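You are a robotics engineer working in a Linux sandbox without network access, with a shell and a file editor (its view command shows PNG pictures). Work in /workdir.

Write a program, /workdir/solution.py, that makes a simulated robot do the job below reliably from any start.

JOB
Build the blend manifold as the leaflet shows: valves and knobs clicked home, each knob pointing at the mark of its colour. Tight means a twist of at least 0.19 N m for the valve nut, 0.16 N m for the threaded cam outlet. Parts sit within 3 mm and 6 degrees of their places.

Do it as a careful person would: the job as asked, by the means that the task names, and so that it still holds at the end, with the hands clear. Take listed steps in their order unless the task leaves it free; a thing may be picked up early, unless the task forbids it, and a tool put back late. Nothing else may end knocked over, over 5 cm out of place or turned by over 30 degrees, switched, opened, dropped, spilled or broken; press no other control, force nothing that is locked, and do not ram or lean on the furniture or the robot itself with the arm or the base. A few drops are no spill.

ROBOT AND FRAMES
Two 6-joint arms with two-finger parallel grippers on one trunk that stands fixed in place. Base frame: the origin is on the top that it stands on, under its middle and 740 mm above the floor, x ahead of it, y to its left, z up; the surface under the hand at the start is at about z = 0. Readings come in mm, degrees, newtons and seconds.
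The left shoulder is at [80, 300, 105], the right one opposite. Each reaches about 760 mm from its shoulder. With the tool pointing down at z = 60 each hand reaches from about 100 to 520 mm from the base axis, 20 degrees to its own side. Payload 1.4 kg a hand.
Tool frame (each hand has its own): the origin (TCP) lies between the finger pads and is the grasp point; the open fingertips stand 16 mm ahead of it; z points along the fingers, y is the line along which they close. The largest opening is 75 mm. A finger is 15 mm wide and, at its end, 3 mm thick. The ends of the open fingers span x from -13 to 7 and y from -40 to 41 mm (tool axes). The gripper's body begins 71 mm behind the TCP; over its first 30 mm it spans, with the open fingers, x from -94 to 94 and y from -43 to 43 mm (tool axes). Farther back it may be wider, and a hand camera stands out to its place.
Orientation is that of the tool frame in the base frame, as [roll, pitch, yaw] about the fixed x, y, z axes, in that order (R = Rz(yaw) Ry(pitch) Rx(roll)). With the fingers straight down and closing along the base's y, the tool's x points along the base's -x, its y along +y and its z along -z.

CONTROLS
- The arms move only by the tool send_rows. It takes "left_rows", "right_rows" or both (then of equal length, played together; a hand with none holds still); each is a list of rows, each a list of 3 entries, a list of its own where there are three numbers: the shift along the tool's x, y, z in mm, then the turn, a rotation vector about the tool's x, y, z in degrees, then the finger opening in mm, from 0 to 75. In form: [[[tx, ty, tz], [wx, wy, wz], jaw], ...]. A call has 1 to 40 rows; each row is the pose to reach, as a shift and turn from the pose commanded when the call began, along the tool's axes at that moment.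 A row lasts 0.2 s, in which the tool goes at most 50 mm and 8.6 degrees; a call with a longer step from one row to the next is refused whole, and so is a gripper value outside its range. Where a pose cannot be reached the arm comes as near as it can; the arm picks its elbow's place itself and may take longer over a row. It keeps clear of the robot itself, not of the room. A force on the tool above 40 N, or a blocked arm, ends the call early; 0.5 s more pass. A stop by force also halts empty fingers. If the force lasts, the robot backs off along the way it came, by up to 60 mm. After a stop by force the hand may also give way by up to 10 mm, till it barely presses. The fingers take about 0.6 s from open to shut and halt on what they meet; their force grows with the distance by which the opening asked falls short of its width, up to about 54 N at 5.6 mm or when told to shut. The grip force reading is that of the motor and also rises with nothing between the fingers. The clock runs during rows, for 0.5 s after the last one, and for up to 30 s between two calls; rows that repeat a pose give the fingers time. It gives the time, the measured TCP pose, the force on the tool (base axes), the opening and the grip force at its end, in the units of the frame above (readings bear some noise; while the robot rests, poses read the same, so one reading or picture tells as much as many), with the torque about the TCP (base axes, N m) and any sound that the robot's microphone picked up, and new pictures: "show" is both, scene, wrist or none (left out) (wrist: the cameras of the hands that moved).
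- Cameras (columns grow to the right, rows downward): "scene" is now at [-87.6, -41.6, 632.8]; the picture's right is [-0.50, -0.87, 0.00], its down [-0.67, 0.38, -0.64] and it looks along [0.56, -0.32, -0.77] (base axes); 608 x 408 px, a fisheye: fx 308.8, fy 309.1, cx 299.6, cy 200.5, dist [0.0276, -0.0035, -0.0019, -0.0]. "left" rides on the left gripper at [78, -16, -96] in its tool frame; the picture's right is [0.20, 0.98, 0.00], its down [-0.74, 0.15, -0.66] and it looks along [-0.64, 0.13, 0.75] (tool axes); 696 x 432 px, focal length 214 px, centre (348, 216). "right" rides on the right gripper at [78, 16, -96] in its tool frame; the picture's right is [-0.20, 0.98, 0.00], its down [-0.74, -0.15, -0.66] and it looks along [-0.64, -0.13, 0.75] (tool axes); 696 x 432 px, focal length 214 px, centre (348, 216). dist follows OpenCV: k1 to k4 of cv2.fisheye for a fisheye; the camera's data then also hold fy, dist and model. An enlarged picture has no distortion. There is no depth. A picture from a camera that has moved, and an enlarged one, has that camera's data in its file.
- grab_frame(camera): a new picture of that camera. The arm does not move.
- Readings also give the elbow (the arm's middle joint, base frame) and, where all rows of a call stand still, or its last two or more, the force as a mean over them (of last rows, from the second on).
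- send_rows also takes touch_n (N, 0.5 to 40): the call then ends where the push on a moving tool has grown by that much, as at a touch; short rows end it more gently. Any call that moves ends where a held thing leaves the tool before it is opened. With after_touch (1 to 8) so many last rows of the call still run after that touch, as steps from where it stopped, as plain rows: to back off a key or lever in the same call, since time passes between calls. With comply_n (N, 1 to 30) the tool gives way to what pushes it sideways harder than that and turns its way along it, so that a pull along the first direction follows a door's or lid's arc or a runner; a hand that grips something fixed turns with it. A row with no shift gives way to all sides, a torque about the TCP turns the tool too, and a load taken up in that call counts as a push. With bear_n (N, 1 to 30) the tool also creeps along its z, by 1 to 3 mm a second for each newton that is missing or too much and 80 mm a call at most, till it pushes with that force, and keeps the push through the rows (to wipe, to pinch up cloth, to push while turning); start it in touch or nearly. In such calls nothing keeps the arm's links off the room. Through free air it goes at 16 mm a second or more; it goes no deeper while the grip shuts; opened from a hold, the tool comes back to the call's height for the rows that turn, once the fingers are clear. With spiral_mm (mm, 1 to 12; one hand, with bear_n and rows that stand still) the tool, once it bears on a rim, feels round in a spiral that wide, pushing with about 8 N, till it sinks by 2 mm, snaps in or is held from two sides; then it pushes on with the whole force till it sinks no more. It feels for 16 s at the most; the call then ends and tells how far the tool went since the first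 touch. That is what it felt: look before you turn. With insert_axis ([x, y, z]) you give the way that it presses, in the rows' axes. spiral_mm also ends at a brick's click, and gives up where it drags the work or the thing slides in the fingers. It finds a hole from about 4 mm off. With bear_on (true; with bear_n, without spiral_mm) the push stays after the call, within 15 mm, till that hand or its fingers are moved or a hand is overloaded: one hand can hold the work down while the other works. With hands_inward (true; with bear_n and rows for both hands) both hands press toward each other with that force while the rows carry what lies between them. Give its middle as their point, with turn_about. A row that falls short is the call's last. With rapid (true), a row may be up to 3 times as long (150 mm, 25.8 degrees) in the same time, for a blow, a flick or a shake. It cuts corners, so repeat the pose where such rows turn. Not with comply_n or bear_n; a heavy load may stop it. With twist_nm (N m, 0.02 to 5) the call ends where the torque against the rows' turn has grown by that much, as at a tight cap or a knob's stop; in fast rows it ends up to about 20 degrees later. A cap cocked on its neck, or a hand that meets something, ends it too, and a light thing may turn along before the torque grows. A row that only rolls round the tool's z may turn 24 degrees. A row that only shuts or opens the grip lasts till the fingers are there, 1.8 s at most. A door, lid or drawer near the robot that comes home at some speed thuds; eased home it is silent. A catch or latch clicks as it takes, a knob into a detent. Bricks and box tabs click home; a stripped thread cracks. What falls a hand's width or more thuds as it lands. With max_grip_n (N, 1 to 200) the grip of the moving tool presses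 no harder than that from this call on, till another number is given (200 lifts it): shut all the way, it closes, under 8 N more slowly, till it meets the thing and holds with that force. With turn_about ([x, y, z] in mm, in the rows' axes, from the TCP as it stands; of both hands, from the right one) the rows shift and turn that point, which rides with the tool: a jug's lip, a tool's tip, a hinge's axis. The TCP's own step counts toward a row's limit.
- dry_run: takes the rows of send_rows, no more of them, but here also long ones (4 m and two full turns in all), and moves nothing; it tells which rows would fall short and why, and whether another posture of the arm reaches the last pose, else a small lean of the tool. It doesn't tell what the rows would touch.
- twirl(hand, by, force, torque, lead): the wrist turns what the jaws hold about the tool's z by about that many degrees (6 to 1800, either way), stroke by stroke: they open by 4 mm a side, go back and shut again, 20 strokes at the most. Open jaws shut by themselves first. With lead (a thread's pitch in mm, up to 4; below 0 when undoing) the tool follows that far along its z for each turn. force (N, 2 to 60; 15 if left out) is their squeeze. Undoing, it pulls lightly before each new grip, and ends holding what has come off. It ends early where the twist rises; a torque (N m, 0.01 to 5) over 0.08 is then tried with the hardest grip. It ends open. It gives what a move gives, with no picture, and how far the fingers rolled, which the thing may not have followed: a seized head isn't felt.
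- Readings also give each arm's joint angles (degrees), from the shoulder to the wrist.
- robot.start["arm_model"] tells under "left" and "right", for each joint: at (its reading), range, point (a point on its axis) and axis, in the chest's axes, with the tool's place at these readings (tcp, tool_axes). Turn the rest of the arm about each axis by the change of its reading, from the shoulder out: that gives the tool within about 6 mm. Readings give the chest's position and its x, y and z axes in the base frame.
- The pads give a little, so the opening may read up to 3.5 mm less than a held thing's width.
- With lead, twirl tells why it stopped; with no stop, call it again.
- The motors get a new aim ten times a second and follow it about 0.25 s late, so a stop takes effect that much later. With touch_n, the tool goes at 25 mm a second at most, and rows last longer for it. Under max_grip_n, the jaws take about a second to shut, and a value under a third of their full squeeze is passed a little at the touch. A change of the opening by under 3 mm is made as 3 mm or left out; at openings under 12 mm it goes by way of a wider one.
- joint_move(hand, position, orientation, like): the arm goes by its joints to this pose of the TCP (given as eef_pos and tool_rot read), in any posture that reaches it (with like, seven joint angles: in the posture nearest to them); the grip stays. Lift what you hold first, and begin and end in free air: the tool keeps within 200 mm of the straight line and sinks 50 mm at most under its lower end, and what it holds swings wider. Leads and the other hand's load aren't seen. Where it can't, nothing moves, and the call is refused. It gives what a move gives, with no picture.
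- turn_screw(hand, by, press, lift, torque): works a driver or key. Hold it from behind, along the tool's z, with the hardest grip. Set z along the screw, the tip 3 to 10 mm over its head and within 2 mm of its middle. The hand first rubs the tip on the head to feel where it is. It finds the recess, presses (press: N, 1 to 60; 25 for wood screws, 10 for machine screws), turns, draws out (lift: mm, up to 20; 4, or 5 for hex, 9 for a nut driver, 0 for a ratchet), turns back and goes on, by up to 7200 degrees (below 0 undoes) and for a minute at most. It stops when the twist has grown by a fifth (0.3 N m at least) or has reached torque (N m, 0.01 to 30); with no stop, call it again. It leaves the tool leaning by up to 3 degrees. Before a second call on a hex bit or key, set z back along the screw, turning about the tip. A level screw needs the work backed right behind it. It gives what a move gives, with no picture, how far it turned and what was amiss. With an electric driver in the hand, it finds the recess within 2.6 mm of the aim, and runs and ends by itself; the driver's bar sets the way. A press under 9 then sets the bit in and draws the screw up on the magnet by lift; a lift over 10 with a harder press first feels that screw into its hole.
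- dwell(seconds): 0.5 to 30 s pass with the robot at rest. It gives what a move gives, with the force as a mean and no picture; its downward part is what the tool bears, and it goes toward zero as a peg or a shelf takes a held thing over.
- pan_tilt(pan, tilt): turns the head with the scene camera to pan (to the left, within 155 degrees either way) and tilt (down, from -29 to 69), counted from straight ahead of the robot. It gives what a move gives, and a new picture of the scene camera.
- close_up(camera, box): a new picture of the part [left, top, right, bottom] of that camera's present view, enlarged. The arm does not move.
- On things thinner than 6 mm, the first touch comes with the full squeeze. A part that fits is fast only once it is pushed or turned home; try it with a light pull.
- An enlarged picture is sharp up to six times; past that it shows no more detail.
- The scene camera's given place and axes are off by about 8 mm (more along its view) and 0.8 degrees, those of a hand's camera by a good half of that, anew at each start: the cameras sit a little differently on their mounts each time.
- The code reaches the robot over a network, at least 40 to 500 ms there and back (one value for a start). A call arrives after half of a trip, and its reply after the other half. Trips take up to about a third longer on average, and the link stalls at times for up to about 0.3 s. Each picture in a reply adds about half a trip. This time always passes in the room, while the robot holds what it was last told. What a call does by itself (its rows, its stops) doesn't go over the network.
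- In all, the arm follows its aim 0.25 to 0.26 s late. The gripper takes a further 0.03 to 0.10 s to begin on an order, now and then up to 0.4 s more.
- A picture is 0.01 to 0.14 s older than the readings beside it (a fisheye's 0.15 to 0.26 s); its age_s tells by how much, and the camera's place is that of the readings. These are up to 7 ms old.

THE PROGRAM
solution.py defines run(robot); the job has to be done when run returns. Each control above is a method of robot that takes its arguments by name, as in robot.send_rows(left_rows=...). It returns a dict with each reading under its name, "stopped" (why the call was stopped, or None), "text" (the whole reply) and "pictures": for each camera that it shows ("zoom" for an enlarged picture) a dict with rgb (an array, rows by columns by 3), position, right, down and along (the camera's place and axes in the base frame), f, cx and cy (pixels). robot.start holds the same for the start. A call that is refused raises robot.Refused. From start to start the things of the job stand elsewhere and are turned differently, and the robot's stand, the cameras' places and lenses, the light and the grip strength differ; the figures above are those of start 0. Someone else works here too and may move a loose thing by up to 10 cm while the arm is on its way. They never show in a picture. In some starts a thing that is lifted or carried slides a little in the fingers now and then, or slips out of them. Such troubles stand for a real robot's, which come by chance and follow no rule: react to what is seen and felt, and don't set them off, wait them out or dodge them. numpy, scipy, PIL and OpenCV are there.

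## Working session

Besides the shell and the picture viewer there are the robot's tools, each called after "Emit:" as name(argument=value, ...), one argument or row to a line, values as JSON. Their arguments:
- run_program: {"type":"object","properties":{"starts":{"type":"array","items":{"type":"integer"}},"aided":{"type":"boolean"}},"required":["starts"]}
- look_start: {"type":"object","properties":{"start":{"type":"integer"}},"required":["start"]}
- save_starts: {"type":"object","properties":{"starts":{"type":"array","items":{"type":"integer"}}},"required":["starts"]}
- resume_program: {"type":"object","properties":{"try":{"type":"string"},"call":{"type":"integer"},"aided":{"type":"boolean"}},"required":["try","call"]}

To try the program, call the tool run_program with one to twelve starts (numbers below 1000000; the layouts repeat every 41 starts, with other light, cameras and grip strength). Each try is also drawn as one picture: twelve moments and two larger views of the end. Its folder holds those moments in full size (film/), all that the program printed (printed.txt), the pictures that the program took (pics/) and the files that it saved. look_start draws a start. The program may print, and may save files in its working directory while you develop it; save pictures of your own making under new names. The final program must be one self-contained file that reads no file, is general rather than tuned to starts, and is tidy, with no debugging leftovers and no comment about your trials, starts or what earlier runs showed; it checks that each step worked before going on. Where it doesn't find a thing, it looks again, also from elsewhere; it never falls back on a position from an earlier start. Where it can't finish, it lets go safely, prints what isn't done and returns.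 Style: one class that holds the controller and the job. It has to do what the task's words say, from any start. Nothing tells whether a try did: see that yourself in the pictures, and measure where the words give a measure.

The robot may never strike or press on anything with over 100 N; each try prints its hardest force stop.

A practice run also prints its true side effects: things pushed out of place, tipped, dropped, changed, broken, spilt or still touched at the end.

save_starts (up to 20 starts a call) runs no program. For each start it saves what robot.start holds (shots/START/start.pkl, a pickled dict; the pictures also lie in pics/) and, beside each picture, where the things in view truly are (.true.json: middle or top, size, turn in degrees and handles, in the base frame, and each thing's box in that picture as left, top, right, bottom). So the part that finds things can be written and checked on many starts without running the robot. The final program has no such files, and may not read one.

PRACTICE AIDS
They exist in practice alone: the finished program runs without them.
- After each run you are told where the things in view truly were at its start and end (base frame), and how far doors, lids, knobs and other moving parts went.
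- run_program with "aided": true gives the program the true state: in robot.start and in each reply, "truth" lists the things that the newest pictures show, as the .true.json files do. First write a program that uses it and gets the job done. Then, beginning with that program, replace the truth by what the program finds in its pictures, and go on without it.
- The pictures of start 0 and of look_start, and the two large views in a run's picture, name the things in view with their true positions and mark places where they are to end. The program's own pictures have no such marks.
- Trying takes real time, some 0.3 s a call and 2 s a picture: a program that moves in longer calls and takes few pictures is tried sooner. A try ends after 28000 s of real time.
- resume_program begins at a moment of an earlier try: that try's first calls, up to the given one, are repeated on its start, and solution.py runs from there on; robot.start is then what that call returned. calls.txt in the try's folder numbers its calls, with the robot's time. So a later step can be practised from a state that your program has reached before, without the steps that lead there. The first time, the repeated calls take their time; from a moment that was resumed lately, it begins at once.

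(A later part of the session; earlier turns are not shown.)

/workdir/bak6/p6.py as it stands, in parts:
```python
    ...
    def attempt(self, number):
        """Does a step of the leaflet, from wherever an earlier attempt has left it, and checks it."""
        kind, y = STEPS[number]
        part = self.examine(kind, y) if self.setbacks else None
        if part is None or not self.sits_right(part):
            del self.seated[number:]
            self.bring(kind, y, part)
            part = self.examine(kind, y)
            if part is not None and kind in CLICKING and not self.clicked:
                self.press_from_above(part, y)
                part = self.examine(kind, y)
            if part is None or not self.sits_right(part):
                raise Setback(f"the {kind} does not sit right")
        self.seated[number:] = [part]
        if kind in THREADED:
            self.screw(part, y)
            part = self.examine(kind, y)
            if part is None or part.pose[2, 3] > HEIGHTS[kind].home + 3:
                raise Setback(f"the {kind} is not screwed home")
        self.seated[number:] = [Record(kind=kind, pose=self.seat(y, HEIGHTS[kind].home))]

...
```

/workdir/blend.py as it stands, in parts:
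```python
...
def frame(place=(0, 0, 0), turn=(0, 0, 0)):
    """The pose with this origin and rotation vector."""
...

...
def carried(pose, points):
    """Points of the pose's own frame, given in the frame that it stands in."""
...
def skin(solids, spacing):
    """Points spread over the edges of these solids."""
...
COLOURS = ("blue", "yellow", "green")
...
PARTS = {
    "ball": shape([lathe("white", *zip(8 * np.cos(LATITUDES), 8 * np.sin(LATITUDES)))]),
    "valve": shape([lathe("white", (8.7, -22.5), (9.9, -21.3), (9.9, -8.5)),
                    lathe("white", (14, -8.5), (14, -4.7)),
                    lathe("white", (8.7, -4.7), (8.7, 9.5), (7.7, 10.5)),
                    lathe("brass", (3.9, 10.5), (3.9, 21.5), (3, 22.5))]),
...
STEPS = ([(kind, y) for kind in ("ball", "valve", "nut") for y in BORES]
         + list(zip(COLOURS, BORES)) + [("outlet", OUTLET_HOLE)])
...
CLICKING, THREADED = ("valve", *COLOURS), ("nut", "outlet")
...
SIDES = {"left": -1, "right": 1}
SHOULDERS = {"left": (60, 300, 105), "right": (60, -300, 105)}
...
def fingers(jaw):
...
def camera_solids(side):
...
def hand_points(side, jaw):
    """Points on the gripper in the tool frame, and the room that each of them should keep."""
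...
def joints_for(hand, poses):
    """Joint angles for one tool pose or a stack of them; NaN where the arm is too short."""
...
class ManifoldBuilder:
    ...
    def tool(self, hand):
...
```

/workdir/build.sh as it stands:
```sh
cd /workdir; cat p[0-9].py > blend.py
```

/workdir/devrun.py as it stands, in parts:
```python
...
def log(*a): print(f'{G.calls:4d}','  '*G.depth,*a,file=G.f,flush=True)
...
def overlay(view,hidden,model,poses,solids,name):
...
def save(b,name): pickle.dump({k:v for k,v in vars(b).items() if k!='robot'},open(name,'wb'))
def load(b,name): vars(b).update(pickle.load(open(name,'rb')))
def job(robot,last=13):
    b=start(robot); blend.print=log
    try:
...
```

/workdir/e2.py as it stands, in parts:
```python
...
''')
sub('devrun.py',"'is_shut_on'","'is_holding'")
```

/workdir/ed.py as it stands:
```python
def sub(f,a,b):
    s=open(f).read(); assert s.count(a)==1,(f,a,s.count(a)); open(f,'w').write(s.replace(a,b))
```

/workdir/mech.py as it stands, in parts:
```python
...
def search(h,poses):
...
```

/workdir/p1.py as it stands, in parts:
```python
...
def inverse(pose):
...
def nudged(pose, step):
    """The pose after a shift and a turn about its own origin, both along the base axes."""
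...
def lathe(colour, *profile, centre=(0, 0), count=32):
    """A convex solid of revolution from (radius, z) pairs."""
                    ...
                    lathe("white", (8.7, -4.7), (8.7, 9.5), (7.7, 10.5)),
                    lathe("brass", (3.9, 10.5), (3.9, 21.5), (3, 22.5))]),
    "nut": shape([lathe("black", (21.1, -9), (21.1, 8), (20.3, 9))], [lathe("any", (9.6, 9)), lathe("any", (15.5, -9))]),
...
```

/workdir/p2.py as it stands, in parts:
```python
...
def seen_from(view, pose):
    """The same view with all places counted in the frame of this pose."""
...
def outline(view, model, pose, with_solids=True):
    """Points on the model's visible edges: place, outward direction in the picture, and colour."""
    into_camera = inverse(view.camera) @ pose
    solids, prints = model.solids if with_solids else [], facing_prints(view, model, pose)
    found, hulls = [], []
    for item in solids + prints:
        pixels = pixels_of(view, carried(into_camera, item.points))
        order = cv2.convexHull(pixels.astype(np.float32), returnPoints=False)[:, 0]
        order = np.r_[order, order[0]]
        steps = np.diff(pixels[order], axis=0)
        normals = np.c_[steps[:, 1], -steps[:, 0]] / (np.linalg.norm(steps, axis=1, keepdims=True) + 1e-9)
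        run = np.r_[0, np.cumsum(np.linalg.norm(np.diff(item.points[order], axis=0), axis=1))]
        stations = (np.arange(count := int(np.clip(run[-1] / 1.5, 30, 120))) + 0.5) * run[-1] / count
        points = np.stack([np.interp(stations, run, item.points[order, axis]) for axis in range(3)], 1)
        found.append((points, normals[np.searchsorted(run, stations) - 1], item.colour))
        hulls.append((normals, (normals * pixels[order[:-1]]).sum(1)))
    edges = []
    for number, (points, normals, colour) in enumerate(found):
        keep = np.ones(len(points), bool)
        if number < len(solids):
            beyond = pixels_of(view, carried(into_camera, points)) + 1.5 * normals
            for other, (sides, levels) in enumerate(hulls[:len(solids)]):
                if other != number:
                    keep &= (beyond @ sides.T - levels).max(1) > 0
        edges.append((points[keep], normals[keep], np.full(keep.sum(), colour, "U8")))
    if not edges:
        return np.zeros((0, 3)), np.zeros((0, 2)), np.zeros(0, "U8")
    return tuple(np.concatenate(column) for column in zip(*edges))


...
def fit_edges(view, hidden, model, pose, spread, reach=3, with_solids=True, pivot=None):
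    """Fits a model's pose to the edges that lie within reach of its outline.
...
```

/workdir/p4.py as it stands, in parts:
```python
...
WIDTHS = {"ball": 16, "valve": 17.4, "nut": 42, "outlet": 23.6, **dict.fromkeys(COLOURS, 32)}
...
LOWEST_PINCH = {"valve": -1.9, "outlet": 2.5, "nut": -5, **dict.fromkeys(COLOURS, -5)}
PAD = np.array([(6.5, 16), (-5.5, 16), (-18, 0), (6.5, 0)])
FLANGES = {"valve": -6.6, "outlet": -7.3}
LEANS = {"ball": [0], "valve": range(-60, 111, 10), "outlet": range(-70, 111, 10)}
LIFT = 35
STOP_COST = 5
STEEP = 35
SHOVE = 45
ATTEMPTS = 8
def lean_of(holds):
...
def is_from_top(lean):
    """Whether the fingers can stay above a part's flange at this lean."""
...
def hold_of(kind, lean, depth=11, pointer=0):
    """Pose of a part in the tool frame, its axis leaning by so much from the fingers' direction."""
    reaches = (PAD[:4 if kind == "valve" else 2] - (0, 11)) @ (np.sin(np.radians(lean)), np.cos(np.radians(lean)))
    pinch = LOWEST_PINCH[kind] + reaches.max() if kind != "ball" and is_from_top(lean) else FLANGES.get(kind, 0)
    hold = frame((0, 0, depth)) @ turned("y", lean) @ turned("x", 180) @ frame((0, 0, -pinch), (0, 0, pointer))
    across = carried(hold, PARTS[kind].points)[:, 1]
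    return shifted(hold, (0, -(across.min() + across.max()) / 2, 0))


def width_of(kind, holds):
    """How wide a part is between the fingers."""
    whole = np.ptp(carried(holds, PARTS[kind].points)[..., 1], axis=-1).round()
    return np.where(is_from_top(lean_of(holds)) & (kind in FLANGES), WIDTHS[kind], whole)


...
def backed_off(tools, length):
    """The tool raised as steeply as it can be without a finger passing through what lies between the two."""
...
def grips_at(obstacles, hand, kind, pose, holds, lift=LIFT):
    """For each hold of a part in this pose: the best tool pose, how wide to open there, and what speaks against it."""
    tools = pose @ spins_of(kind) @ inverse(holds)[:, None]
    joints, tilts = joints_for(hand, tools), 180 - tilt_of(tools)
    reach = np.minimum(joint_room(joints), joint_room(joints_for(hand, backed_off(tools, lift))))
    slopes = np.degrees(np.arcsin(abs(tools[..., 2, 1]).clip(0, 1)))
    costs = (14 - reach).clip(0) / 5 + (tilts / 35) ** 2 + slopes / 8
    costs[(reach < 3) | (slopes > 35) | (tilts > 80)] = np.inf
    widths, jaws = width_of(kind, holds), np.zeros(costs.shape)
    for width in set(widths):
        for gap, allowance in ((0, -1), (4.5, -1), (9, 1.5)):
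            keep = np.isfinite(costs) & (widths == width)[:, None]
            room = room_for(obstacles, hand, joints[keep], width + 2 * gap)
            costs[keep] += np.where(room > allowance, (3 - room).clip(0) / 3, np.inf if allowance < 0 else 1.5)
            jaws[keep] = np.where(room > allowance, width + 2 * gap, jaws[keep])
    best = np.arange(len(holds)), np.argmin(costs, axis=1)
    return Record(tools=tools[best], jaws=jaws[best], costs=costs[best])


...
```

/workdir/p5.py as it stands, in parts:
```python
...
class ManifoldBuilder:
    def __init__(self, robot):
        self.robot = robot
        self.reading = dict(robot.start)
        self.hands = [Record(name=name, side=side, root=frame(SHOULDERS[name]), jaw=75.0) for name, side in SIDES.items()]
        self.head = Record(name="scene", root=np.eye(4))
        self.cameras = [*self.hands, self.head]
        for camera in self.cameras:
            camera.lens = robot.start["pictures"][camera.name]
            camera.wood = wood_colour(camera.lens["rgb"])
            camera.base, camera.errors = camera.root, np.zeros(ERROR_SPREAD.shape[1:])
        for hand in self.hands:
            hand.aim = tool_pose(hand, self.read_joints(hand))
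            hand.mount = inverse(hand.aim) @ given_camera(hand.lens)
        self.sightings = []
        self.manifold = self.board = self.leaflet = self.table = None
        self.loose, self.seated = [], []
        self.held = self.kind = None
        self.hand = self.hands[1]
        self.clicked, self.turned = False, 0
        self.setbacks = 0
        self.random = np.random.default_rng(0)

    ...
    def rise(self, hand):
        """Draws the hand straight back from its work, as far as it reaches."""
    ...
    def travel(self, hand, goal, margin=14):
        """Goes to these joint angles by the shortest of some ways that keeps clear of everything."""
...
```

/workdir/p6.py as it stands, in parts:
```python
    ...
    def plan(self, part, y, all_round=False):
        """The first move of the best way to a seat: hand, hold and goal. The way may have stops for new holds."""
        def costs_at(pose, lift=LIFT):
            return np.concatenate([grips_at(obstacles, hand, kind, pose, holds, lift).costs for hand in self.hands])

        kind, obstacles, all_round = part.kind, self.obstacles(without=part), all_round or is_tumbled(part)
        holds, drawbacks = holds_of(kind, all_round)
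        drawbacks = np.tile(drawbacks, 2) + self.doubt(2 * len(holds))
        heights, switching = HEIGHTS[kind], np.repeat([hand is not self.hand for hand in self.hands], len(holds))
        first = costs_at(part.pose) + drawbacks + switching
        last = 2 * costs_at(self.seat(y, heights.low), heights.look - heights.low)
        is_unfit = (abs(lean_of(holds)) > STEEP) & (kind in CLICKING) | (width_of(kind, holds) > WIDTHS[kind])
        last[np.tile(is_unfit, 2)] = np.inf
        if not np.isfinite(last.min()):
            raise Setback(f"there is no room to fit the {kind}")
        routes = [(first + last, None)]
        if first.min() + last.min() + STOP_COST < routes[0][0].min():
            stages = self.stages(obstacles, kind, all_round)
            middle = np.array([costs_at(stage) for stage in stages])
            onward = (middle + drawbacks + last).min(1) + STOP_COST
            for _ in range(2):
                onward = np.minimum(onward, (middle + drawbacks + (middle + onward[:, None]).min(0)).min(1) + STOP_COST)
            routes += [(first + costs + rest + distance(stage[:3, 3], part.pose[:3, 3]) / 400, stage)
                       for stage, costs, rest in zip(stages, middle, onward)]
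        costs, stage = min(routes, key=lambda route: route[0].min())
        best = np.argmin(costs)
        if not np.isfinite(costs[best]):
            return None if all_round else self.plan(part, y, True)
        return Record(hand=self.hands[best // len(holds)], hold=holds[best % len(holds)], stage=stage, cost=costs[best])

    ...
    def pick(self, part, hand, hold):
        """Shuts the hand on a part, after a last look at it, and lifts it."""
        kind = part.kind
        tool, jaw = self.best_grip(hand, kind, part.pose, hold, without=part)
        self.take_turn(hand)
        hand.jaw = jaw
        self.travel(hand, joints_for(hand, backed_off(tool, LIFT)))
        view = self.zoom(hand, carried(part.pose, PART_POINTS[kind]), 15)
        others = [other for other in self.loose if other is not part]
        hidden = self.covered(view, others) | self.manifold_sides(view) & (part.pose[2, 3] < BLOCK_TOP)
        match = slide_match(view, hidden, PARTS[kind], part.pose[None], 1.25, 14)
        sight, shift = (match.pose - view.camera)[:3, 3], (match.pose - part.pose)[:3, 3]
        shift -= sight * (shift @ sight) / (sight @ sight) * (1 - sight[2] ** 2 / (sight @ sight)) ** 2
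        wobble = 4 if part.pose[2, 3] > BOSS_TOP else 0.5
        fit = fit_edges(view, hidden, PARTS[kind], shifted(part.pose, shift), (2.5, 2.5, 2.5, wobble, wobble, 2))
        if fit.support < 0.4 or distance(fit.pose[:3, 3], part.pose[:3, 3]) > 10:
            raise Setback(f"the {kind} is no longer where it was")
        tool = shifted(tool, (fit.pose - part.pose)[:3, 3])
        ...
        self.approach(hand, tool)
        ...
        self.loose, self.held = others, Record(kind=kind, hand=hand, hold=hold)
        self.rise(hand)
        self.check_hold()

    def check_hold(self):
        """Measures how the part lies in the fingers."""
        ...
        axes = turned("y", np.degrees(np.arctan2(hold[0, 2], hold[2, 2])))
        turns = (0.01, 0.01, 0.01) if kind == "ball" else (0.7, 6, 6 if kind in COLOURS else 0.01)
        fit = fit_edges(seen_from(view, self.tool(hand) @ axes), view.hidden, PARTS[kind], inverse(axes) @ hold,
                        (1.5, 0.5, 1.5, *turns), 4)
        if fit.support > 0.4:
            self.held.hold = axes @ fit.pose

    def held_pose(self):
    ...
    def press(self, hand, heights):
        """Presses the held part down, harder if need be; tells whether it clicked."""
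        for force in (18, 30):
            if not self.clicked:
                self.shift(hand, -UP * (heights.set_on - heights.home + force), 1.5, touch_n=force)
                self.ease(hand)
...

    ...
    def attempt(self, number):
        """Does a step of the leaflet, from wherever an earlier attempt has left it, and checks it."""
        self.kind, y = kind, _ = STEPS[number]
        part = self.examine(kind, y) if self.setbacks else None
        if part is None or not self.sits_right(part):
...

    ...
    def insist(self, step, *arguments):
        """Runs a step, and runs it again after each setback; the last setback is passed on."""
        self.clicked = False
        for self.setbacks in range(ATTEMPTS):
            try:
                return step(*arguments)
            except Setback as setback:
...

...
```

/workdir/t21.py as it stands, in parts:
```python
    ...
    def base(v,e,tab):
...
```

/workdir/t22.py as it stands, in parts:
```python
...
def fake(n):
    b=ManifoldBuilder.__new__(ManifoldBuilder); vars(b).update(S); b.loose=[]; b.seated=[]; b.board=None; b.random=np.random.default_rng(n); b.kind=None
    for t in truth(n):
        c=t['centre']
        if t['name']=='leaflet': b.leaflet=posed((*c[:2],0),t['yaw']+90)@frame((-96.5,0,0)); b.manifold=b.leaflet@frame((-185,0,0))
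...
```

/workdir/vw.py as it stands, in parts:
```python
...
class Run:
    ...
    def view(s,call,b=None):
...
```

```bash
cd /workdir && cat > t50.py <<'E'
from t22 import *
D=pickle.load(open('runs/042_start0/dry.pkl','rb')); D=[d for d in D if 'joint' not in d[2]]
T=np.array([d[0] for d in D]); Q=np.array([d[1] for d in D]); bad=np.array(['meet' in d[2] for d in D])
def rad(pts): 
    w=carried(T,pts); return np.hypot(w[...,0]-60,w[...,1]+300),w[...,2]
H=hand_points(1,50); r,z=rad(H[0])
def rep(name,f):
    hi=f[bad].max(); lo=f[~bad].min(); print(f'{name:28s} worst bad {hi:.0f} (98%: {np.percentile(f[bad],98):.0f}) best good {lo:.0f}  good lost {np.mean(f[~bad]<hi):.2f}')
rep('all',r.min(1)); rep('all-margins',(r-H[1]).min(1))
for nm,sol in (('fingers',fingers(50)),('palm',PALM),('camera',camera_solids(1))):
    f=rad(skin(sol,12))[0].min(1); rep(nm,f)
f=(r-H[1]).min(1); i=(r-H[1]).argmin(1)
for k in np.argsort(-f*bad)[:14]: print(f[k].round(),H[0][i[k]].round(),z[k,i[k]].round(),Q[k].round(),D[k][2].split('short by')[1][:22])
print()
for k in np.argsort(f+1000*bad)[:8]: print(f[k].round(),H[0][i[k]].round(),z[k,i[k]].round(),Q[k].round())
for lo in range(25,110,8): m=(f>lo)&(f<=lo+8); print(lo,m.sum(),bad[m].mean().round(2))
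E
python t50.py
```

```text
all                          worst bad 97 (98%: 88) best good 36  good lost 0.70
all-margins                  worst bad 89 (98%: 81) best good 27  good lost 0.70
fingers                      worst bad 168 (98%: 158) best good 47  good lost 0.95
palm                         worst bad 154 (98%: 146) best good 45  good lost 0.89
camera                       worst bad 147 (98%: 131) best good 36  good lost 0.91
89.0 [  6. -25.  16.] 57.0 [-72.  10. 125.  80.  85.  24.]  6.0 mm and 3.0 degree
88.0 [  7. -43. -88.] 96.0 [ 68. -34. 154.  45. 133.  58.]  18.0 mm and 4.0 degre
87.0 [-31. -49. -69.] 105.0 [ 83. -26. 145.  64. 113. 102.]  9.0 mm and 1.0 degree
83.0 [ 100.   33. -108.] 32.0 [-50. -34. 156.  34.  46. -55.]  13.0 mm and 4.0 degre
81.0 [  6.  49. -52.] 76.0 [ 99.  -8. 142.  60. 100. -43.]  25.0 mm and 14.0 degr
80.0 [  6. -49. -52.] 113.0 [ 58. -15. 136.  70.  92.  52.]  11.0 mm and 1.0 degre
75.0 [ -6.  49. -69.] 82.0 [ 81. -11. 149.  58. 113. -52.]  9.0 mm and 8.0 degree
75.0 [ 100.   33. -108.] 195.0 [ 66.   8. 126.  75.  90. -19.]  4.0 mm and 1.0 degree
74.0 [  6.  49. -52.] 72.0 [ 79. -27. 148.  58.  81. -74.]  26.0 mm and 14.0 degr
74.0 [ -6.  49. -69.] 119.0 [ 61. -27. 142.  69.  78. -84.]  6.0 mm and 4.0 degree
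72.0 [-44.  49. -69.] 127.0 [ 72. -28. 142.  71.  82. -95.]  11.0 mm and 7.0 degre
70.0 [-69. -49. -69.] 81.0 [-105.  -24.  151.   62.   59.   76.]  16.0 mm and 107.0 deg
69.0 [ -7. -49. -52.] 118.0 [ 24. -12. 140.  76.  70.  53.]  12.0 mm and 3.0 degre
68.0 [-49.  49. -52.] 78.0 [113. -17. 147.  68. 115. -62.]  18.0 mm and 134.0 deg

27.0 [ 100.   -1. -108.] 192.0 [ 21. -23. 131.  70.  94.  10.]
28.0 [  74.   -1. -100.] 194.0 [ 13. -39. 133.  83. 104.  28.]
28.0 [ 100.   -1. -108.] 207.0 [ 54. -18. 128.  74.  91.   0.]
29.0 [ 100.   33. -108.] 226.0 [-40. -14. 129.  82.  86. -25.]
30.0 [ 100.   -1. -108.] 172.0 [-28. -26. 133.  63. 100.   4.]
30.0 [ 85.  -1. -91.] 180.0 [-45. -28. 136.  77.  90.  17.]
30.0 [ 100.   -1. -108.] 236.0 [-30. -12. 127.  84.  83.   5.]
30.0 [ 100.   -1. -108.] 157.0 [ 65. -41. 138.  60.  95.  16.]
25 52 0.83
33 53 0.85
41 88 0.64
49 66 0.38
57 88 0.23
65 64 0.14
73 61 0.08
81 74 0.07
89 53 0.0
97 78 0.0
105 10 0.0
```

```bash
cd /workdir && cat >> t50.py <<'E'
print('two columns')
for R2 in (0,45,55):
  for Hh in (100,130,160):
    for R in (70,76,82,88):
        aside=np.maximum(r-R,0); room=np.where(aside>0,np.hypot(aside,(z-Hh).clip(0)),z-Hh); room=np.minimum(room,np.where(r>R2,r-R2,-50))-H[1]; ok=room.min(1)>-1
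        if R2!=0: print(R2,Hh,R,'bad pass',(ok&bad).sum(),'good lost',(~ok&~bad).sum(),'of',(~bad).sum(),end=' | ')
    if R2: print()
# capsule along the tool
from scipy.optimize import differential_evolution as de
def feat(p):
    pts=np.array([[p[0],0,p[1]],[p[2],0,p[3]],[p[4],16,p[5]]]); w=carried(T,pts); d=np.sqrt((w[...,0]-p[9])**2+(w[...,1]+300)**2+(w[...,2]-p[10]).clip(0)**2)-p[6:9]
    return d.min(1)
res=de(lambda p:np.log1p(np.exp(np.clip(np.where(bad,1,-1)*feat(p)/2,-30,30))).sum(),[(-40,40),(-50,20),(-70,20),(-150,-40),(30,100),(-140,-80),(40,150),(40,150),(40,150),(30,90),(30,300)],seed=0,maxiter=300,tol=1e-3)
f=feat(res.x); print(res.x.round(),'errors',((f<0)!=bad).sum(),'worst bad',np.sort(f[bad])[-5:].round())
E
python t50.py | sed -n '/two col/,$p'
```

```text
two columns
45 100 70 bad pass 22 good lost 66 of 480 | 45 100 76 bad pass 16 good lost 100 of 480 | 45 100 82 bad pass 13 good lost 126 of 480 | 45 100 88 bad pass 7 good lost 167 of 480 | 
45 130 70 bad pass 14 good lost 118 of 480 | 45 130 76 bad pass 9 good lost 154 of 480 | 45 130 82 bad pass 6 good lost 196 of 480 | 45 130 88 bad pass 4 good lost 242 of 480 | 
45 160 70 bad pass 14 good lost 153 of 480 | 45 160 76 bad pass 9 good lost 199 of 480 | 45 160 82 bad pass 6 good lost 238 of 480 | 45 160 88 bad pass 4 good lost 287 of 480 | 
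55 100 70 bad pass 17 good lost 103 of 480 | 55 100 76 bad pass 11 good lost 133 of 480 | 55 100 82 bad pass 9 good lost 156 of 480 | 55 100 88 bad pass 5 good lost 190 of 480 | 
55 130 70 bad pass 13 good lost 141 of 480 | 55 130 76 bad pass 8 good lost 172 of 480 | 55 130 82 bad pass 6 good lost 212 of 480 | 55 130 88 bad pass 4 good lost 256 of 480 | 
55 160 70 bad pass 13 good lost 165 of 480 | 55 160 76 bad pass 8 good lost 209 of 480 | 55 160 82 bad pass 6 good lost 247 of 480 | 55 160 88 bad pass 4 good lost 296 of 480 | 
[-14. -38. -70. -40. 100. -88. 135. 129.  92.  50.  54.] errors 68 worst bad [18. 19. 23. 24. 25.]
```

```bash
cd /workdir && cat >> t50.py <<'E'
print('soft')
ok=(r-H[1]).min(1)>54
for pt in ((-40,0,-40),(-30,0,-60),(0,0,0),(-40,0,-70),(0,0,-60)):
  for zc in (55,105):
    d=np.linalg.norm(carried(T,np.array(pt,float))-(60,-300,zc),axis=1)
    print(pt,zc,' '.join(f'{lo}:{(bad&ok&(d>lo)&(d<=lo+10)).sum()}/{(ok&(d>lo)&(d<=lo+10)).sum()}' for lo in range(100,200,10)))
E
python t50.py | sed -n '/soft/,$p'
```

```text
soft
(-40, 0, -40) 55 100:0/0 110:2/4 120:14/24 130:10/25 140:4/32 150:4/54 160:2/54 170:4/68 180:0/56 190:0/34
(-40, 0, -40) 105 100:0/0 110:2/6 120:13/26 130:12/45 140:3/56 150:3/50 160:3/53 170:3/67 180:1/39 190:1/30
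(-30, 0, -60) 55 100:0/0 110:2/3 120:10/17 130:13/22 140:6/38 150:5/49 160:2/53 170:1/76 180:2/58 190:0/47
(-30, 0, -60) 105 100:0/0 110:6/10 120:16/35 130:7/45 140:5/63 150:2/51 160:2/66 170:2/57 180:1/35 190:0/30
(0, 0, 0) 55 100:4/10 110:6/21 120:8/44 130:8/59 140:8/74 150:1/62 160:3/46 170:1/45 180:1/24 190:0/26
(0, 0, 0) 105 100:0/3 110:2/18 120:7/41 130:6/44 140:5/53 150:8/67 160:9/66 170:0/52 180:2/30 190:1/24
(-40, 0, -70) 55 100:0/0 110:2/3 120:7/9 130:10/21 140:9/26 150:5/33 160:3/53 170:1/54 180:2/72 190:2/54
(-40, 0, -70) 105 100:0/0 110:7/7 120:12/28 130:8/35 140:5/51 150:4/58 160:1/60 170:0/60 180:3/38 190:1/27
(0, 0, -60) 55 100:0/0 110:3/8 120:11/21 130:13/43 140:7/47 150:5/82 160:2/77 170:0/61 180:1/38 190:1/31
(0, 0, -60) 105 100:0/3 110:11/27 120:8/50 130:12/56 140:7/76 150:2/76 160:0/67 170:2/32 180:1/29 190:0/19
```

```bash
cd /workdir && mkdir -p bak7 && cp p[0-9].py bak7/ && python - <<'E'
from ed import sub
sub('p2.py','''    edges = []
    for number, (points, normals, colour) in enumerate(found):''','''    edges, depths = [], [np.linalg.norm(carried(into_camera, solid.points.mean(0))) for solid in solids]
    for number, (points, normals, colour) in enumerate(found):''')
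sub('p2.py','''                if other != number:
''','''                if other != number and (solids[other].colour == colour or depths[other] < depths[number]):
''')
sub('p4.py','''FLANGES = {"valve": -6.6, "outlet": -7.3}
''','''FLANGES = {"valve": Record(height=-6.6, width=28), "outlet": Record(height=-7.3, width=33.5)}
''')
sub('p4.py','''LIFT = 35
STOP_COST = 5
STEEP = 35
''','''# The wrist gives way under a push and cocks the part, the more so the more the hand leans.
PRESSING_LEAN = {"valve": 25, **dict.fromkeys(COLOURS, 35)}
LIFT = 35
STOP_COST = 5
''')
sub('p4.py','''    pinch = LOWEST_PINCH[kind] + reaches.max() if kind != "ball" and is_from_top(lean) else FLANGES.get(kind, 0)
''','''    pinch = FLANGES[kind].height if kind in FLANGES else 0
    if kind != "ball" and is_from_top(lean):
        pinch = LOWEST_PINCH[kind] + reaches.max()
''')
sub('p4.py','''    whole = np.ptp(carried(holds, PARTS[kind].points)[..., 1], axis=-1).round()
    return np.where(is_from_top(lean_of(holds)) & (kind in FLANGES), WIDTHS[kind], whole)
''','''    if kind in FLANGES:
        return np.where(is_from_top(lean_of(holds)), WIDTHS[kind], FLANGES[kind].width)
    return np.ptp(carried(holds, PARTS[kind].points)[..., 1], axis=-1).round()
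''')
sub('p4.py','''    costs = (14 - reach).clip(0) / 5 + (tilts / 35) ** 2 + slopes / 8
''','''    from_shoulder = np.linalg.norm(carried(tools, np.array([-40, 0, -40])) - hand.base[:3, 3], axis=-1)
    costs = (14 - reach).clip(0) / 5 + (tilts / 35) ** 2 + slopes / 8 + (160 - from_shoulder).clip(0) / 8
    for posture in hand.mishaps:
        costs += 4 * (abs(joints - posture).max(-1) < 12)
''')
sub('p5.py','''root=frame(SHOULDERS[name]), jaw=75.0) for name, side in SIDES.items()]''','''root=frame(SHOULDERS[name]), jaw=75.0, mishaps=[])
                      for name, side in SIDES.items()]''')
sub('p6.py','''(abs(lean_of(holds)) > STEEP) & (kind in CLICKING) | (width_of(kind, holds) > WIDTHS[kind])''','''(abs(lean_of(holds)) > PRESSING_LEAN.get(kind, 180)) | (width_of(kind, holds) > WIDTHS[kind])''')
sub('p6.py','''        """Shuts the hand on a part, after a last look at it, and lifts it."""
''','''        """Shuts the hand on a part, after a last look at it, and lifts it. A posture in which that fails is noted."""
''')
sub('p6.py','''        hand.jaw = jaw
        self.travel(hand, joints_for(hand, backed_off(tool, LIFT)))
        view''','''        hand.jaw = jaw
        hand.mishaps.append(joints_for(hand, tool))
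        self.travel(hand, joints_for(hand, backed_off(tool, LIFT)))
        view''')
sub('p6.py','''        self.rise(hand)
        self.check_hold()
''','''        self.rise(hand)
        hand.mishaps.pop()
        self.check_hold()
''')
sub('p6.py','''        """Presses the held part down, harder if need be; tells whether it clicked."""
        for force in (18, 30):
            if not self.clicked:
''','''        """Presses the held part down, harder if it has gone in but not home; tells whether it clicked."""
        for force, highest in ((18, np.inf), (30, heights.home + 8)):
            if not self.clicked and self.held_pose()[2, 3] < highest:
''')
sub('p6.py','''        self.clicked = False
        for self.setbacks''','''        self.clicked = False
        for hand in self.hands:
            hand.mishaps = []
        for self.setbacks''')
sub('p6.py','''        self.kind, y = kind, _ = STEPS[number]
''','''        kind, y = STEPS[number]
        self.kind = kind
''')
sub('devrun.py',"def load(b,name): vars(b).update(pickle.load(open(name,'rb')))","""def load(b,name):
    vars(b).update(pickle.load(open(name,'rb')))
    for h in b.hands: h.mishaps=[]""")
sub('t22.py',"b.kind=None\n","b.kind=None\n    for h in b.hands: h.mishaps=[]\n")
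E
sh build.sh; cat > t51.py <<'E'
from t22 import *
from vw import Run
import re
for name in sys.argv[1:]:
    r=Run(name); hold=None; out=[]
    for i,l in enumerate(r.log):
        m=re.match(r' *(\d+) +fit \d+_\d+_valve check_hold s([\d.]+) n (\d+) \[(.*?)\] t(\d+) h(-?\d+) d \[(.*?)\] \[(.*?)\]',l)
        mm=re.search(r'hold=\[(.*?)\] t(\d+) h(-?\d+) stage=(\S+)',l)
        if mm: plan=mm
        if m and 'lower_onto_seat' in r.log[i-2]+r.log[i-1]+r.log[i-3]:
            call=int(m[1]); b,hand,v=r.view(call); lean=(180-int(plan[2]))*(-1 if abs(int(plan[3]))<90 else 1)
            hold=hold_of('valve',lean); hold[:3,3]=np.array(plan[1].split(),float)
            b.held=Record(kind='valve',hand=hand,hold=hold); b.zoom=lambda *a:v
            import blend; fe=blend.fit_edges; res=[]
            def f(*a,**k): x=fe(*a,**k); res.append((a,x)); return x
            blend.fit_edges=f; b.check_hold(); blend.fit_edges=fe
            a,x=res[0]; print(name,call,'lean',lean,'->',lean_of(b.held.hold).round(1),'side',np.degrees(b.held.hold[1,2]).round(1),(b.held.hold-hold)[:3,3].round(1),f's{x.support:.2f} n{x.hits}','| old s',m[2],m[7],'|',m[8])
            os.makedirs('fits',exist_ok=True); overlay(a[0],a[1],a[2],(a[3],x.pose),True,f'{name}_{call} ')
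E
python t51.py 041_start1 041_start4 041_start5 041_start9 041_start8 2>&1 | cut -c1-170
```

```text
041_start1 202 lean -30 -> -40.7 side 0.1 [-0.1 -0.5  0.4] s0.68 n42 | old s 0.74  1.1 -0.3 -0.2 | 0.1 2.7 0. 
041_start1 264 lean -30 -> -33.8 side 0.5 [-2.   0.3 -0.2] s0.79 n49 | old s 0.77  1.   0.5 -0.5 | -0.1  0.7 -0. 
041_start1 391 lean -30 -> -29.3 side 0.2 [ 1.5  0.1 -0.3] s0.77 n51 | old s 0.76 -0.2  0.2  0.6 | -0.   1.7 -0. 
041_start1 453 lean -30 -> -29.9 side 0.8 [0.6 0.  0.4] s0.81 n54 | old s 0.82 -0.1  0.1 -0.  | -0.   0.5 -0. 
041_start1 543 lean -30 -> -28.4 side -0.2 [ 0.2  0.1 -0.8] s0.75 n48 | old s 0.71 0.1 0.1 0.3 | -0.   1.5  0. 
041_start4 224 lean -30 -> -31.8 side -0.2 [-1.4  1.   0.8] s0.70 n48 | old s 0.89  1.2  1.  -1.2 | -0.3 -0.8 -0. 
041_start4 298 lean -30 -> -37.6 side 0.1 [-2.9  0.3 -1.1] s0.86 n49 | old s 0.82  2.4 -0.7 -0.3 | 0.2 3.9 0. 
041_start4 437 lean -30 -> -30.4 side -0.3 [ 0.1 -0.2 -0.6] s0.76 n50 | old s 0.76 -0.3 -0.1  0.5 |  0.   1.7 -0. 
041_start4 490 lean -30 -> -31.0 side -0.1 [ 0.8  0.2 -0.7] s0.80 n52 | old s 0.79 -0.2  0.3  0.6 | -0.1  1.8 -0. 
041_start4 569 lean -20 -> -19.5 side 0.1 [ 0.6  0.1 -0.1] s0.76 n52 | old s 0.86 0.  0.1 0.1 |  0.  -0.3 -0. 
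041_start5 198 lean -30 -> -30.9 side -0.2 [ 0.9  0.1 -0.7] s0.78 n51 | old s 0.79 -0.3  0.1  0.7 | -0.  1.  0.
041_start5 257 lean -30 -> -30.9 side 0.1 [-1.6 -0.2 -1.2] s0.52 n29 | old s 0.52  2.  -0.5  0.5 | 0.1 2.1 0. 
041_start5 322 lean -30 -> -32.8 side 0.4 [-2.6  0.4 -0.1] s0.80 n47 | old s 0.80  0.6  0.7 -0.7 | -0.2 -0.8  0. 
041_start5 431 lean -10 -> -10.4 side 0.2 [1.4 0.2 0.2] s0.81 n57 | old s 0.90 -0.8  0.5 -0.2 | -0.  -2.2  0. 
041_start5 486 lean -20 -> -21.4 side -0.6 [0.3 0.5 0. ] s0.68 n46 | old s 0.80 0.  0.4 0.1 | -0.1 -0.6  0. 
041_start9 207 lean 20 -> 18.9 side 0.1 [-0.   0.4 -0.7] s0.91 n78 | old s 0.90 -0.2 -0.1  0.1 | -0.   0.2 -0. 
041_start9 270 lean -20 -> -21.9 side -0.2 [ 1.6  0.3 -0.1] s0.68 n46 | old s 0.70 -0.3  0.3  0.8 | -0.1 -0.5  0. 
041_start9 323 lean -30 -> -30.5 side -0.3 [-2.9  0.5 -0.8] s0.79 n49 | old s 0.72  0.9  0.6 -0.6 | -0.1  2.6  0. 
041_start9 380 lean -30 -> -30.0 side -0.0 [0. 0. 0.] s0.35 n22 | old s 0.75  2.5  0.  -0.7 | -0.   5.7  0. 
041_start9 496 lean -30 -> -31.0 side -0.2 [0.4 0.4 0.3] s0.79 n53 | old s 0.79 0.  0.4 0.2 | -0.1  0.2  0. 
041_start8 219 lean -30 -> -30.2 side 0.8 [-0.1  0.1  0. ] s0.80 n52 | old s 0.78 0.  0.  0.5 | -0.  0. -0.
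041_start8 299 lean -30 -> -29.5 side -0.1 [ 1.   0.1 -0.4] s0.78 n51 | old s 0.79 -0.5  0.1  0.7 | -0.   0.2  0. 
041_start8 368 lean -20 -> -18.6 side 0.2 [ 0.7  0.  -0.7] s0.69 n46 | old s 0.75 -0.3  0.2  0.8 | -0.  -0.2 -0. 
```

```bash
cd /workdir && python - <<'E'
import cv2,numpy as np
n=['041_start1_202','041_start4_224','041_start5_257','041_start9_323','041_start9_380','041_start8_219']
I=[cv2.imread(f'fits/{x}.jpg')[60:400,130:600] for x in n]
cv2.imwrite('m1.png',np.vstack([np.hstack(I[:3]),np.hstack(I[3:])]))
E
```

```text
(no output)
```

View /workdir/m1.png

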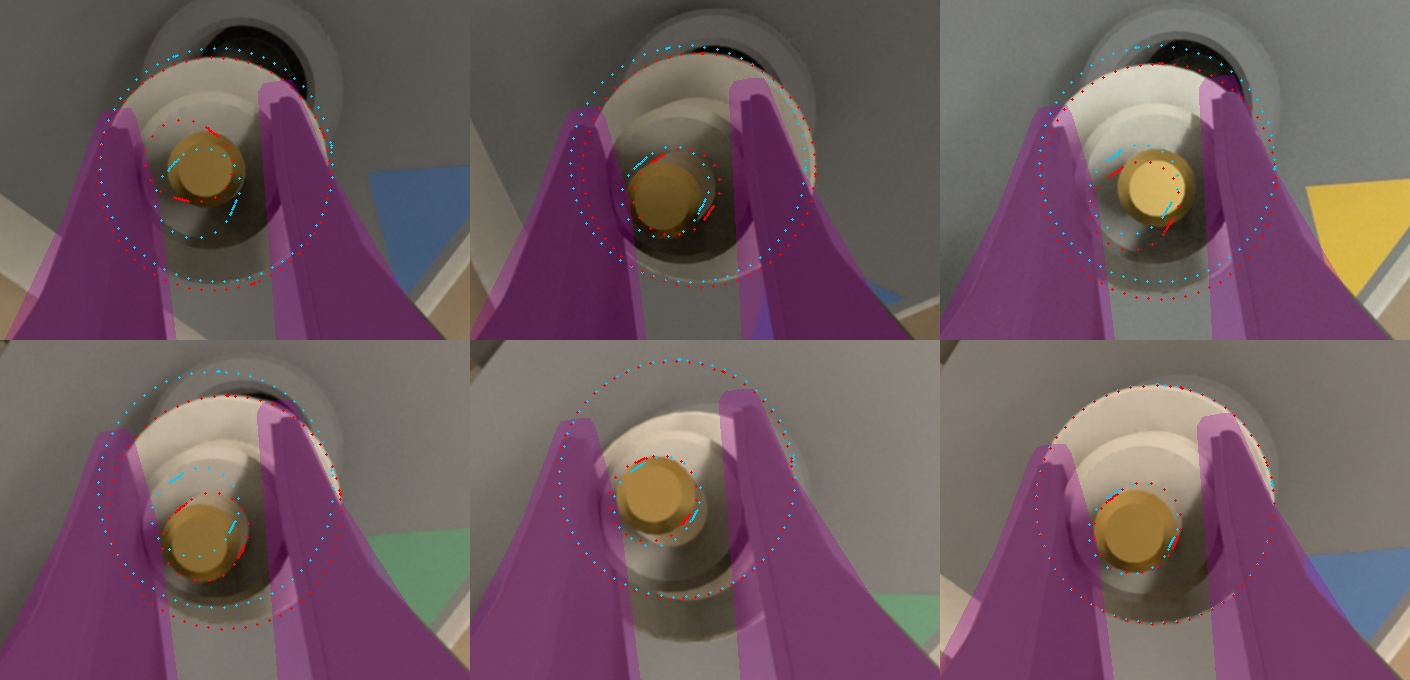

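```bash
cd /workdir && cp bak7/p2.py p2.py && python - <<'E'
from ed import sub
sub('p1.py','''lathe("brass", (3.9, 10.5), (3.9, 21.5), (3, 22.5))]),''','''lathe("brass", (3.9, 10.5), (3.9, 21.5), (3, 22.5))],
                   [lathe("brass", (3.9, 21.5))]),''')
sub('p6.py','''        turns = (0.01, 0.01, 0.01) if kind == "ball" else (0.7, 6, 6 if kind in COLOURS else 0.01)
        fit = fit_edges(seen_from(view, self.tool(hand) @ axes), view.hidden, PARTS[kind], inverse(axes) @ hold,
                        (1.5, 0.5, 1.5, *turns), 4)
        if fit.support > 0.4:
''','''        turns = (0.01, 0.01, 0.01) if kind == "ball" else (4 if kind in FLANGES else 0.7, 6, 6 if kind in COLOURS else 0.01)
        tips = ((0, 0, 0), (0, 10, 0), (0, -10, 0), (6, 0, 0), (-6, 0, 0))[:5 if kind in FLANGES else 1]
        fits = [fit_edges(seen_from(view, self.tool(hand) @ axes), view.hidden, PARTS[kind],
                          nudged(inverse(axes) @ hold, np.r_[0, 0, 0, tip]), (1.5, 0.7, 1.5, *turns), 4) for tip in tips]
        fit = fits[np.argmax([fit.support + 0.1 * (fit is fits[0]) for fit in fits])]
        if fit.support > 0.4:
''')
sub('t51.py',"a,x=res[0];","a,x=max(res,key=lambda e:e[1].support+.1*(e is res[0]));")
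sub('t51.py',"'| old s',m[2],m[7],'|',m[8]","[round(e[1].support,2) for e in res]")
E
sh build.sh; python t51.py 041_start1 041_start4 041_start5 041_start9 041_start8 041_start11 041_start24 2>&1 | cut -c1-170; python - <<'E'
import cv2,numpy as np
n=['041_start1_202','041_start4_224','041_start5_257','041_start9_323','041_start9_380','041_start8_219']
I=[cv2.imread(f'fits/{x}.jpg')[60:400,130:600] for x in n]
cv2.imwrite('m1.png',np.vstack([np.hstack(I[:3]),np.hstack(I[3:])]))
E
```

```text
041_start1 202 lean -30 -> -37.8 side 4.4 [-0.8 -0.   0.8] s0.83 n50 [np.float64(0.83), np.float64(0.44), np.float64(0.83), np.float64(0.45), np.float64(0.84)]
041_start1 264 lean -30 -> -33.9 side 0.6 [-1.9  0.3 -0.3] s0.85 n53 [np.float64(0.85), np.float64(0.85), np.float64(0.85), np.float64(0.85), np.float64(0.85)]
041_start1 391 lean -30 -> -29.4 side 0.4 [ 1.6  0.1 -0.4] s0.86 n56 [np.float64(0.86), np.float64(0.49), np.float64(0.88), np.float64(0.88), np.float64(0.85)]
041_start1 453 lean -30 -> -30.1 side 1.2 [0.8 0.  0. ] s0.91 n61 [np.float64(0.91), np.float64(0.49), np.float64(0.94), np.float64(0.91), np.float64(0.91)]
041_start1 543 lean -30 -> -28.5 side -0.3 [ 0.4  0.1 -1. ] s0.85 n53 [np.float64(0.85), np.float64(0.84), np.float64(0.45), np.float64(0.87), np.float64(0.87)]
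041_start4 224 lean -30 -> -31.2 side -2.2 [-1.6  0.8  0.8] s0.89 n54 [np.float64(0.89), np.float64(0.89), np.float64(0.87), np.float64(0.89), np.float64(0.89)]
041_start4 298 lean -30 -> -37.7 side 0.2 [-2.9  0.3 -1.1] s0.89 n49 [np.float64(0.89), np.float64(0.41), np.float64(0.89), np.float64(0.87), np.float64(0.42)]
041_start4 437 lean -30 -> -30.7 side -0.5 [ 0.4 -0.2 -1. ] s0.88 n57 [np.float64(0.88), np.float64(0.85), np.float64(0.89), np.float64(0.89), np.float64(0.85)]
041_start4 490 lean -30 -> -31.0 side -0.3 [ 0.7  0.2 -0.7] s0.87 n54 [np.float64(0.87), np.float64(0.55), np.float64(0.87), np.float64(0.87), np.float64(0.87)]
041_start4 569 lean -20 -> -21.0 side 0.6 [ 0.8  0.1 -0.1] s0.86 n59 [np.float64(0.86), np.float64(0.86), np.float64(0.86), np.float64(0.87), np.float64(0.86)]
041_start5 198 lean -30 -> -31.0 side -0.1 [ 1.1  0.2 -0.9] s0.87 n53 [np.float64(0.87), np.float64(0.57), np.float64(0.87), np.float64(0.87), np.float64(0.85)]
041_start5 257 lean -30 -> -34.5 side 7.2 [-1.9 -0.1  0.1] s0.79 n42 [np.float64(0.79), np.float64(0.31), np.float64(0.3), np.float64(0.33), np.float64(0.82)]
041_start5 322 lean -30 -> -33.0 side 0.7 [-2.5  0.4 -0.3] s0.86 n50 [np.float64(0.86), np.float64(0.86), np.float64(0.66), np.float64(0.88), np.float64(0.85)]
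041_start5 431 lean -10 -> -10.6 side 0.3 [1.4 0.2 0.2] s0.82 n60 [np.float64(0.82), np.float64(0.34), np.float64(0.59), np.float64(0.82), np.float64(0.82)]
041_start5 486 lean -20 -> -21.4 side -1.2 [ 0.3  0.4 -0.1] s0.81 n54 [np.float64(0.81), np.float64(0.81), np.float64(0.81), np.float64(0.81), np.float64(0.81)]
041_start9 207 lean 20 -> 18.5 side 0.3 [-0.3  0.4 -0. ] s0.85 n86 [np.float64(0.85), np.float64(0.82), np.float64(0.85), np.float64(0.86), np.float64(0.84)]
041_start9 270 lean -20 -> -20.9 side -0.8 [ 1.6  0.3 -0.5] s0.85 n55 [np.float64(0.85), np.float64(0.53), np.float64(0.85), np.float64(0.85), np.float64(0.86)]
041_start9 323 lean -30 -> -30.3 side -0.7 [-3.4  0.5 -0. ] s0.95 n59 [np.float64(0.95), np.float64(0.95), np.float64(0.45), np.float64(1.0), np.float64(0.98)]
041_start9 380 lean -30 -> -31.3 side 0.6 [-0.2  0.1  1. ] s0.43 n28 [np.float64(0.43), np.float64(0.09), np.float64(0.49), np.float64(0.41), np.float64(0.47)]
041_start9 496 lean -30 -> -31.1 side -0.4 [0.4 0.3 0.3] s0.89 n58 [np.float64(0.89), np.float64(0.52), np.float64(0.89), np.float64(0.89), np.float64(0.89)]
041_start8 219 lean -30 -> -30.4 side 1.2 [ 0.2  0.2 -0.4] s0.84 n54 [np.float64(0.84), np.float64(0.83), np.float64(0.84), np.float64(0.84), np.float64(0.84)]
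041_start8 299 lean -30 -> -29.8 side 0.1 [ 1.3  0.2 -0.9] s0.87 n55 [np.float64(0.87), np.float64(0.48), np.float64(0.87), np.float64(0.87), np.float64(0.87)]
041_start8 368 lean -20 -> -20.3 side 0.8 [ 1.2  0.1 -1.2] s0.80 n55 [np.float64(0.8), np.float64(0.8), np.float64(0.78), np.float64(0.81), np.float64(0.81)]
041_start11 214 lean -30 -> -31.5 side -1.2 [0.1 0.3 0.2] s0.89 n55 [np.float64(0.89), np.float64(0.51), np.float64(0.9), np.float64(0.89), np.float64(0.9)]
041_start11 278 lean -30 -> -31.0 side 1.4 [-0.5  0.  -0.6] s0.89 n54 [np.float64(0.89), np.float64(0.89), np.float64(0.89), np.float64(0.89), np.float64(0.89)]
041_start11 334 lean -30 -> -36.5 side 0.0 [-2.1  0.1 -2.3] s0.82 n45 [np.float64(0.82), np.float64(0.48), np.float64(0.82), np.float64(0.82), np.float64(0.48)]
041_start11 415 lean -30 -> -30.7 side -2.0 [1.1 0.4 1. ] s0.91 n58 [np.float64(0.91), np.float64(0.52), np.float64(0.91), np.float64(0.91), np.float64(0.91)]
041_start11 470 lean -30 -> -37.1 side -0.2 [-0.2  0.2 -0.7] s0.87 n54 [np.float64(0.87), np.float64(0.44), np.float64(0.87), np.float64(0.87), np.float64(0.85)]
041_start24 225 lean -30 -> -30.7 side 1.6 [1.2 0.2 0.1] s0.90 n56 [np.float64(0.9), np.float64(0.46), np.float64(0.92), np.float64(0.89), np.float64(0.9)]
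041_start24 301 lean -30 -> -31.4 side -1.9 [1.2 0.4 0.7] s0.93 n55 [np.float64(0.93), np.float64(0.59), np.float64(0.93), np.float64(0.93), np.float64(0.93)]
041_start24 354 lean -30 -> -35.0 side -0.3 [-1.4  0.  -1.7] s0.83 n40 [np.float64(0.83), np.float64(0.83), np.float64(0.83), np.float64(0.85), np.float64(0.83)]
041_start24 418 lean -30 -> -30.1 side 1.7 [0.6 0.1 0.4] s0.89 n57 [np.float64(0.89), np.float64(0.56), np.float64(0.89), np.float64(0.89), np.float64(0.9)]
041_start24 503 lean -30 -> -30.0 side -0.0 [0. 0. 0.] s0.32 n20 [np.float64(0.32), np.float64(0.03), np.float64(0.35), np.float64(0.11), np.float64(0.34)]
```

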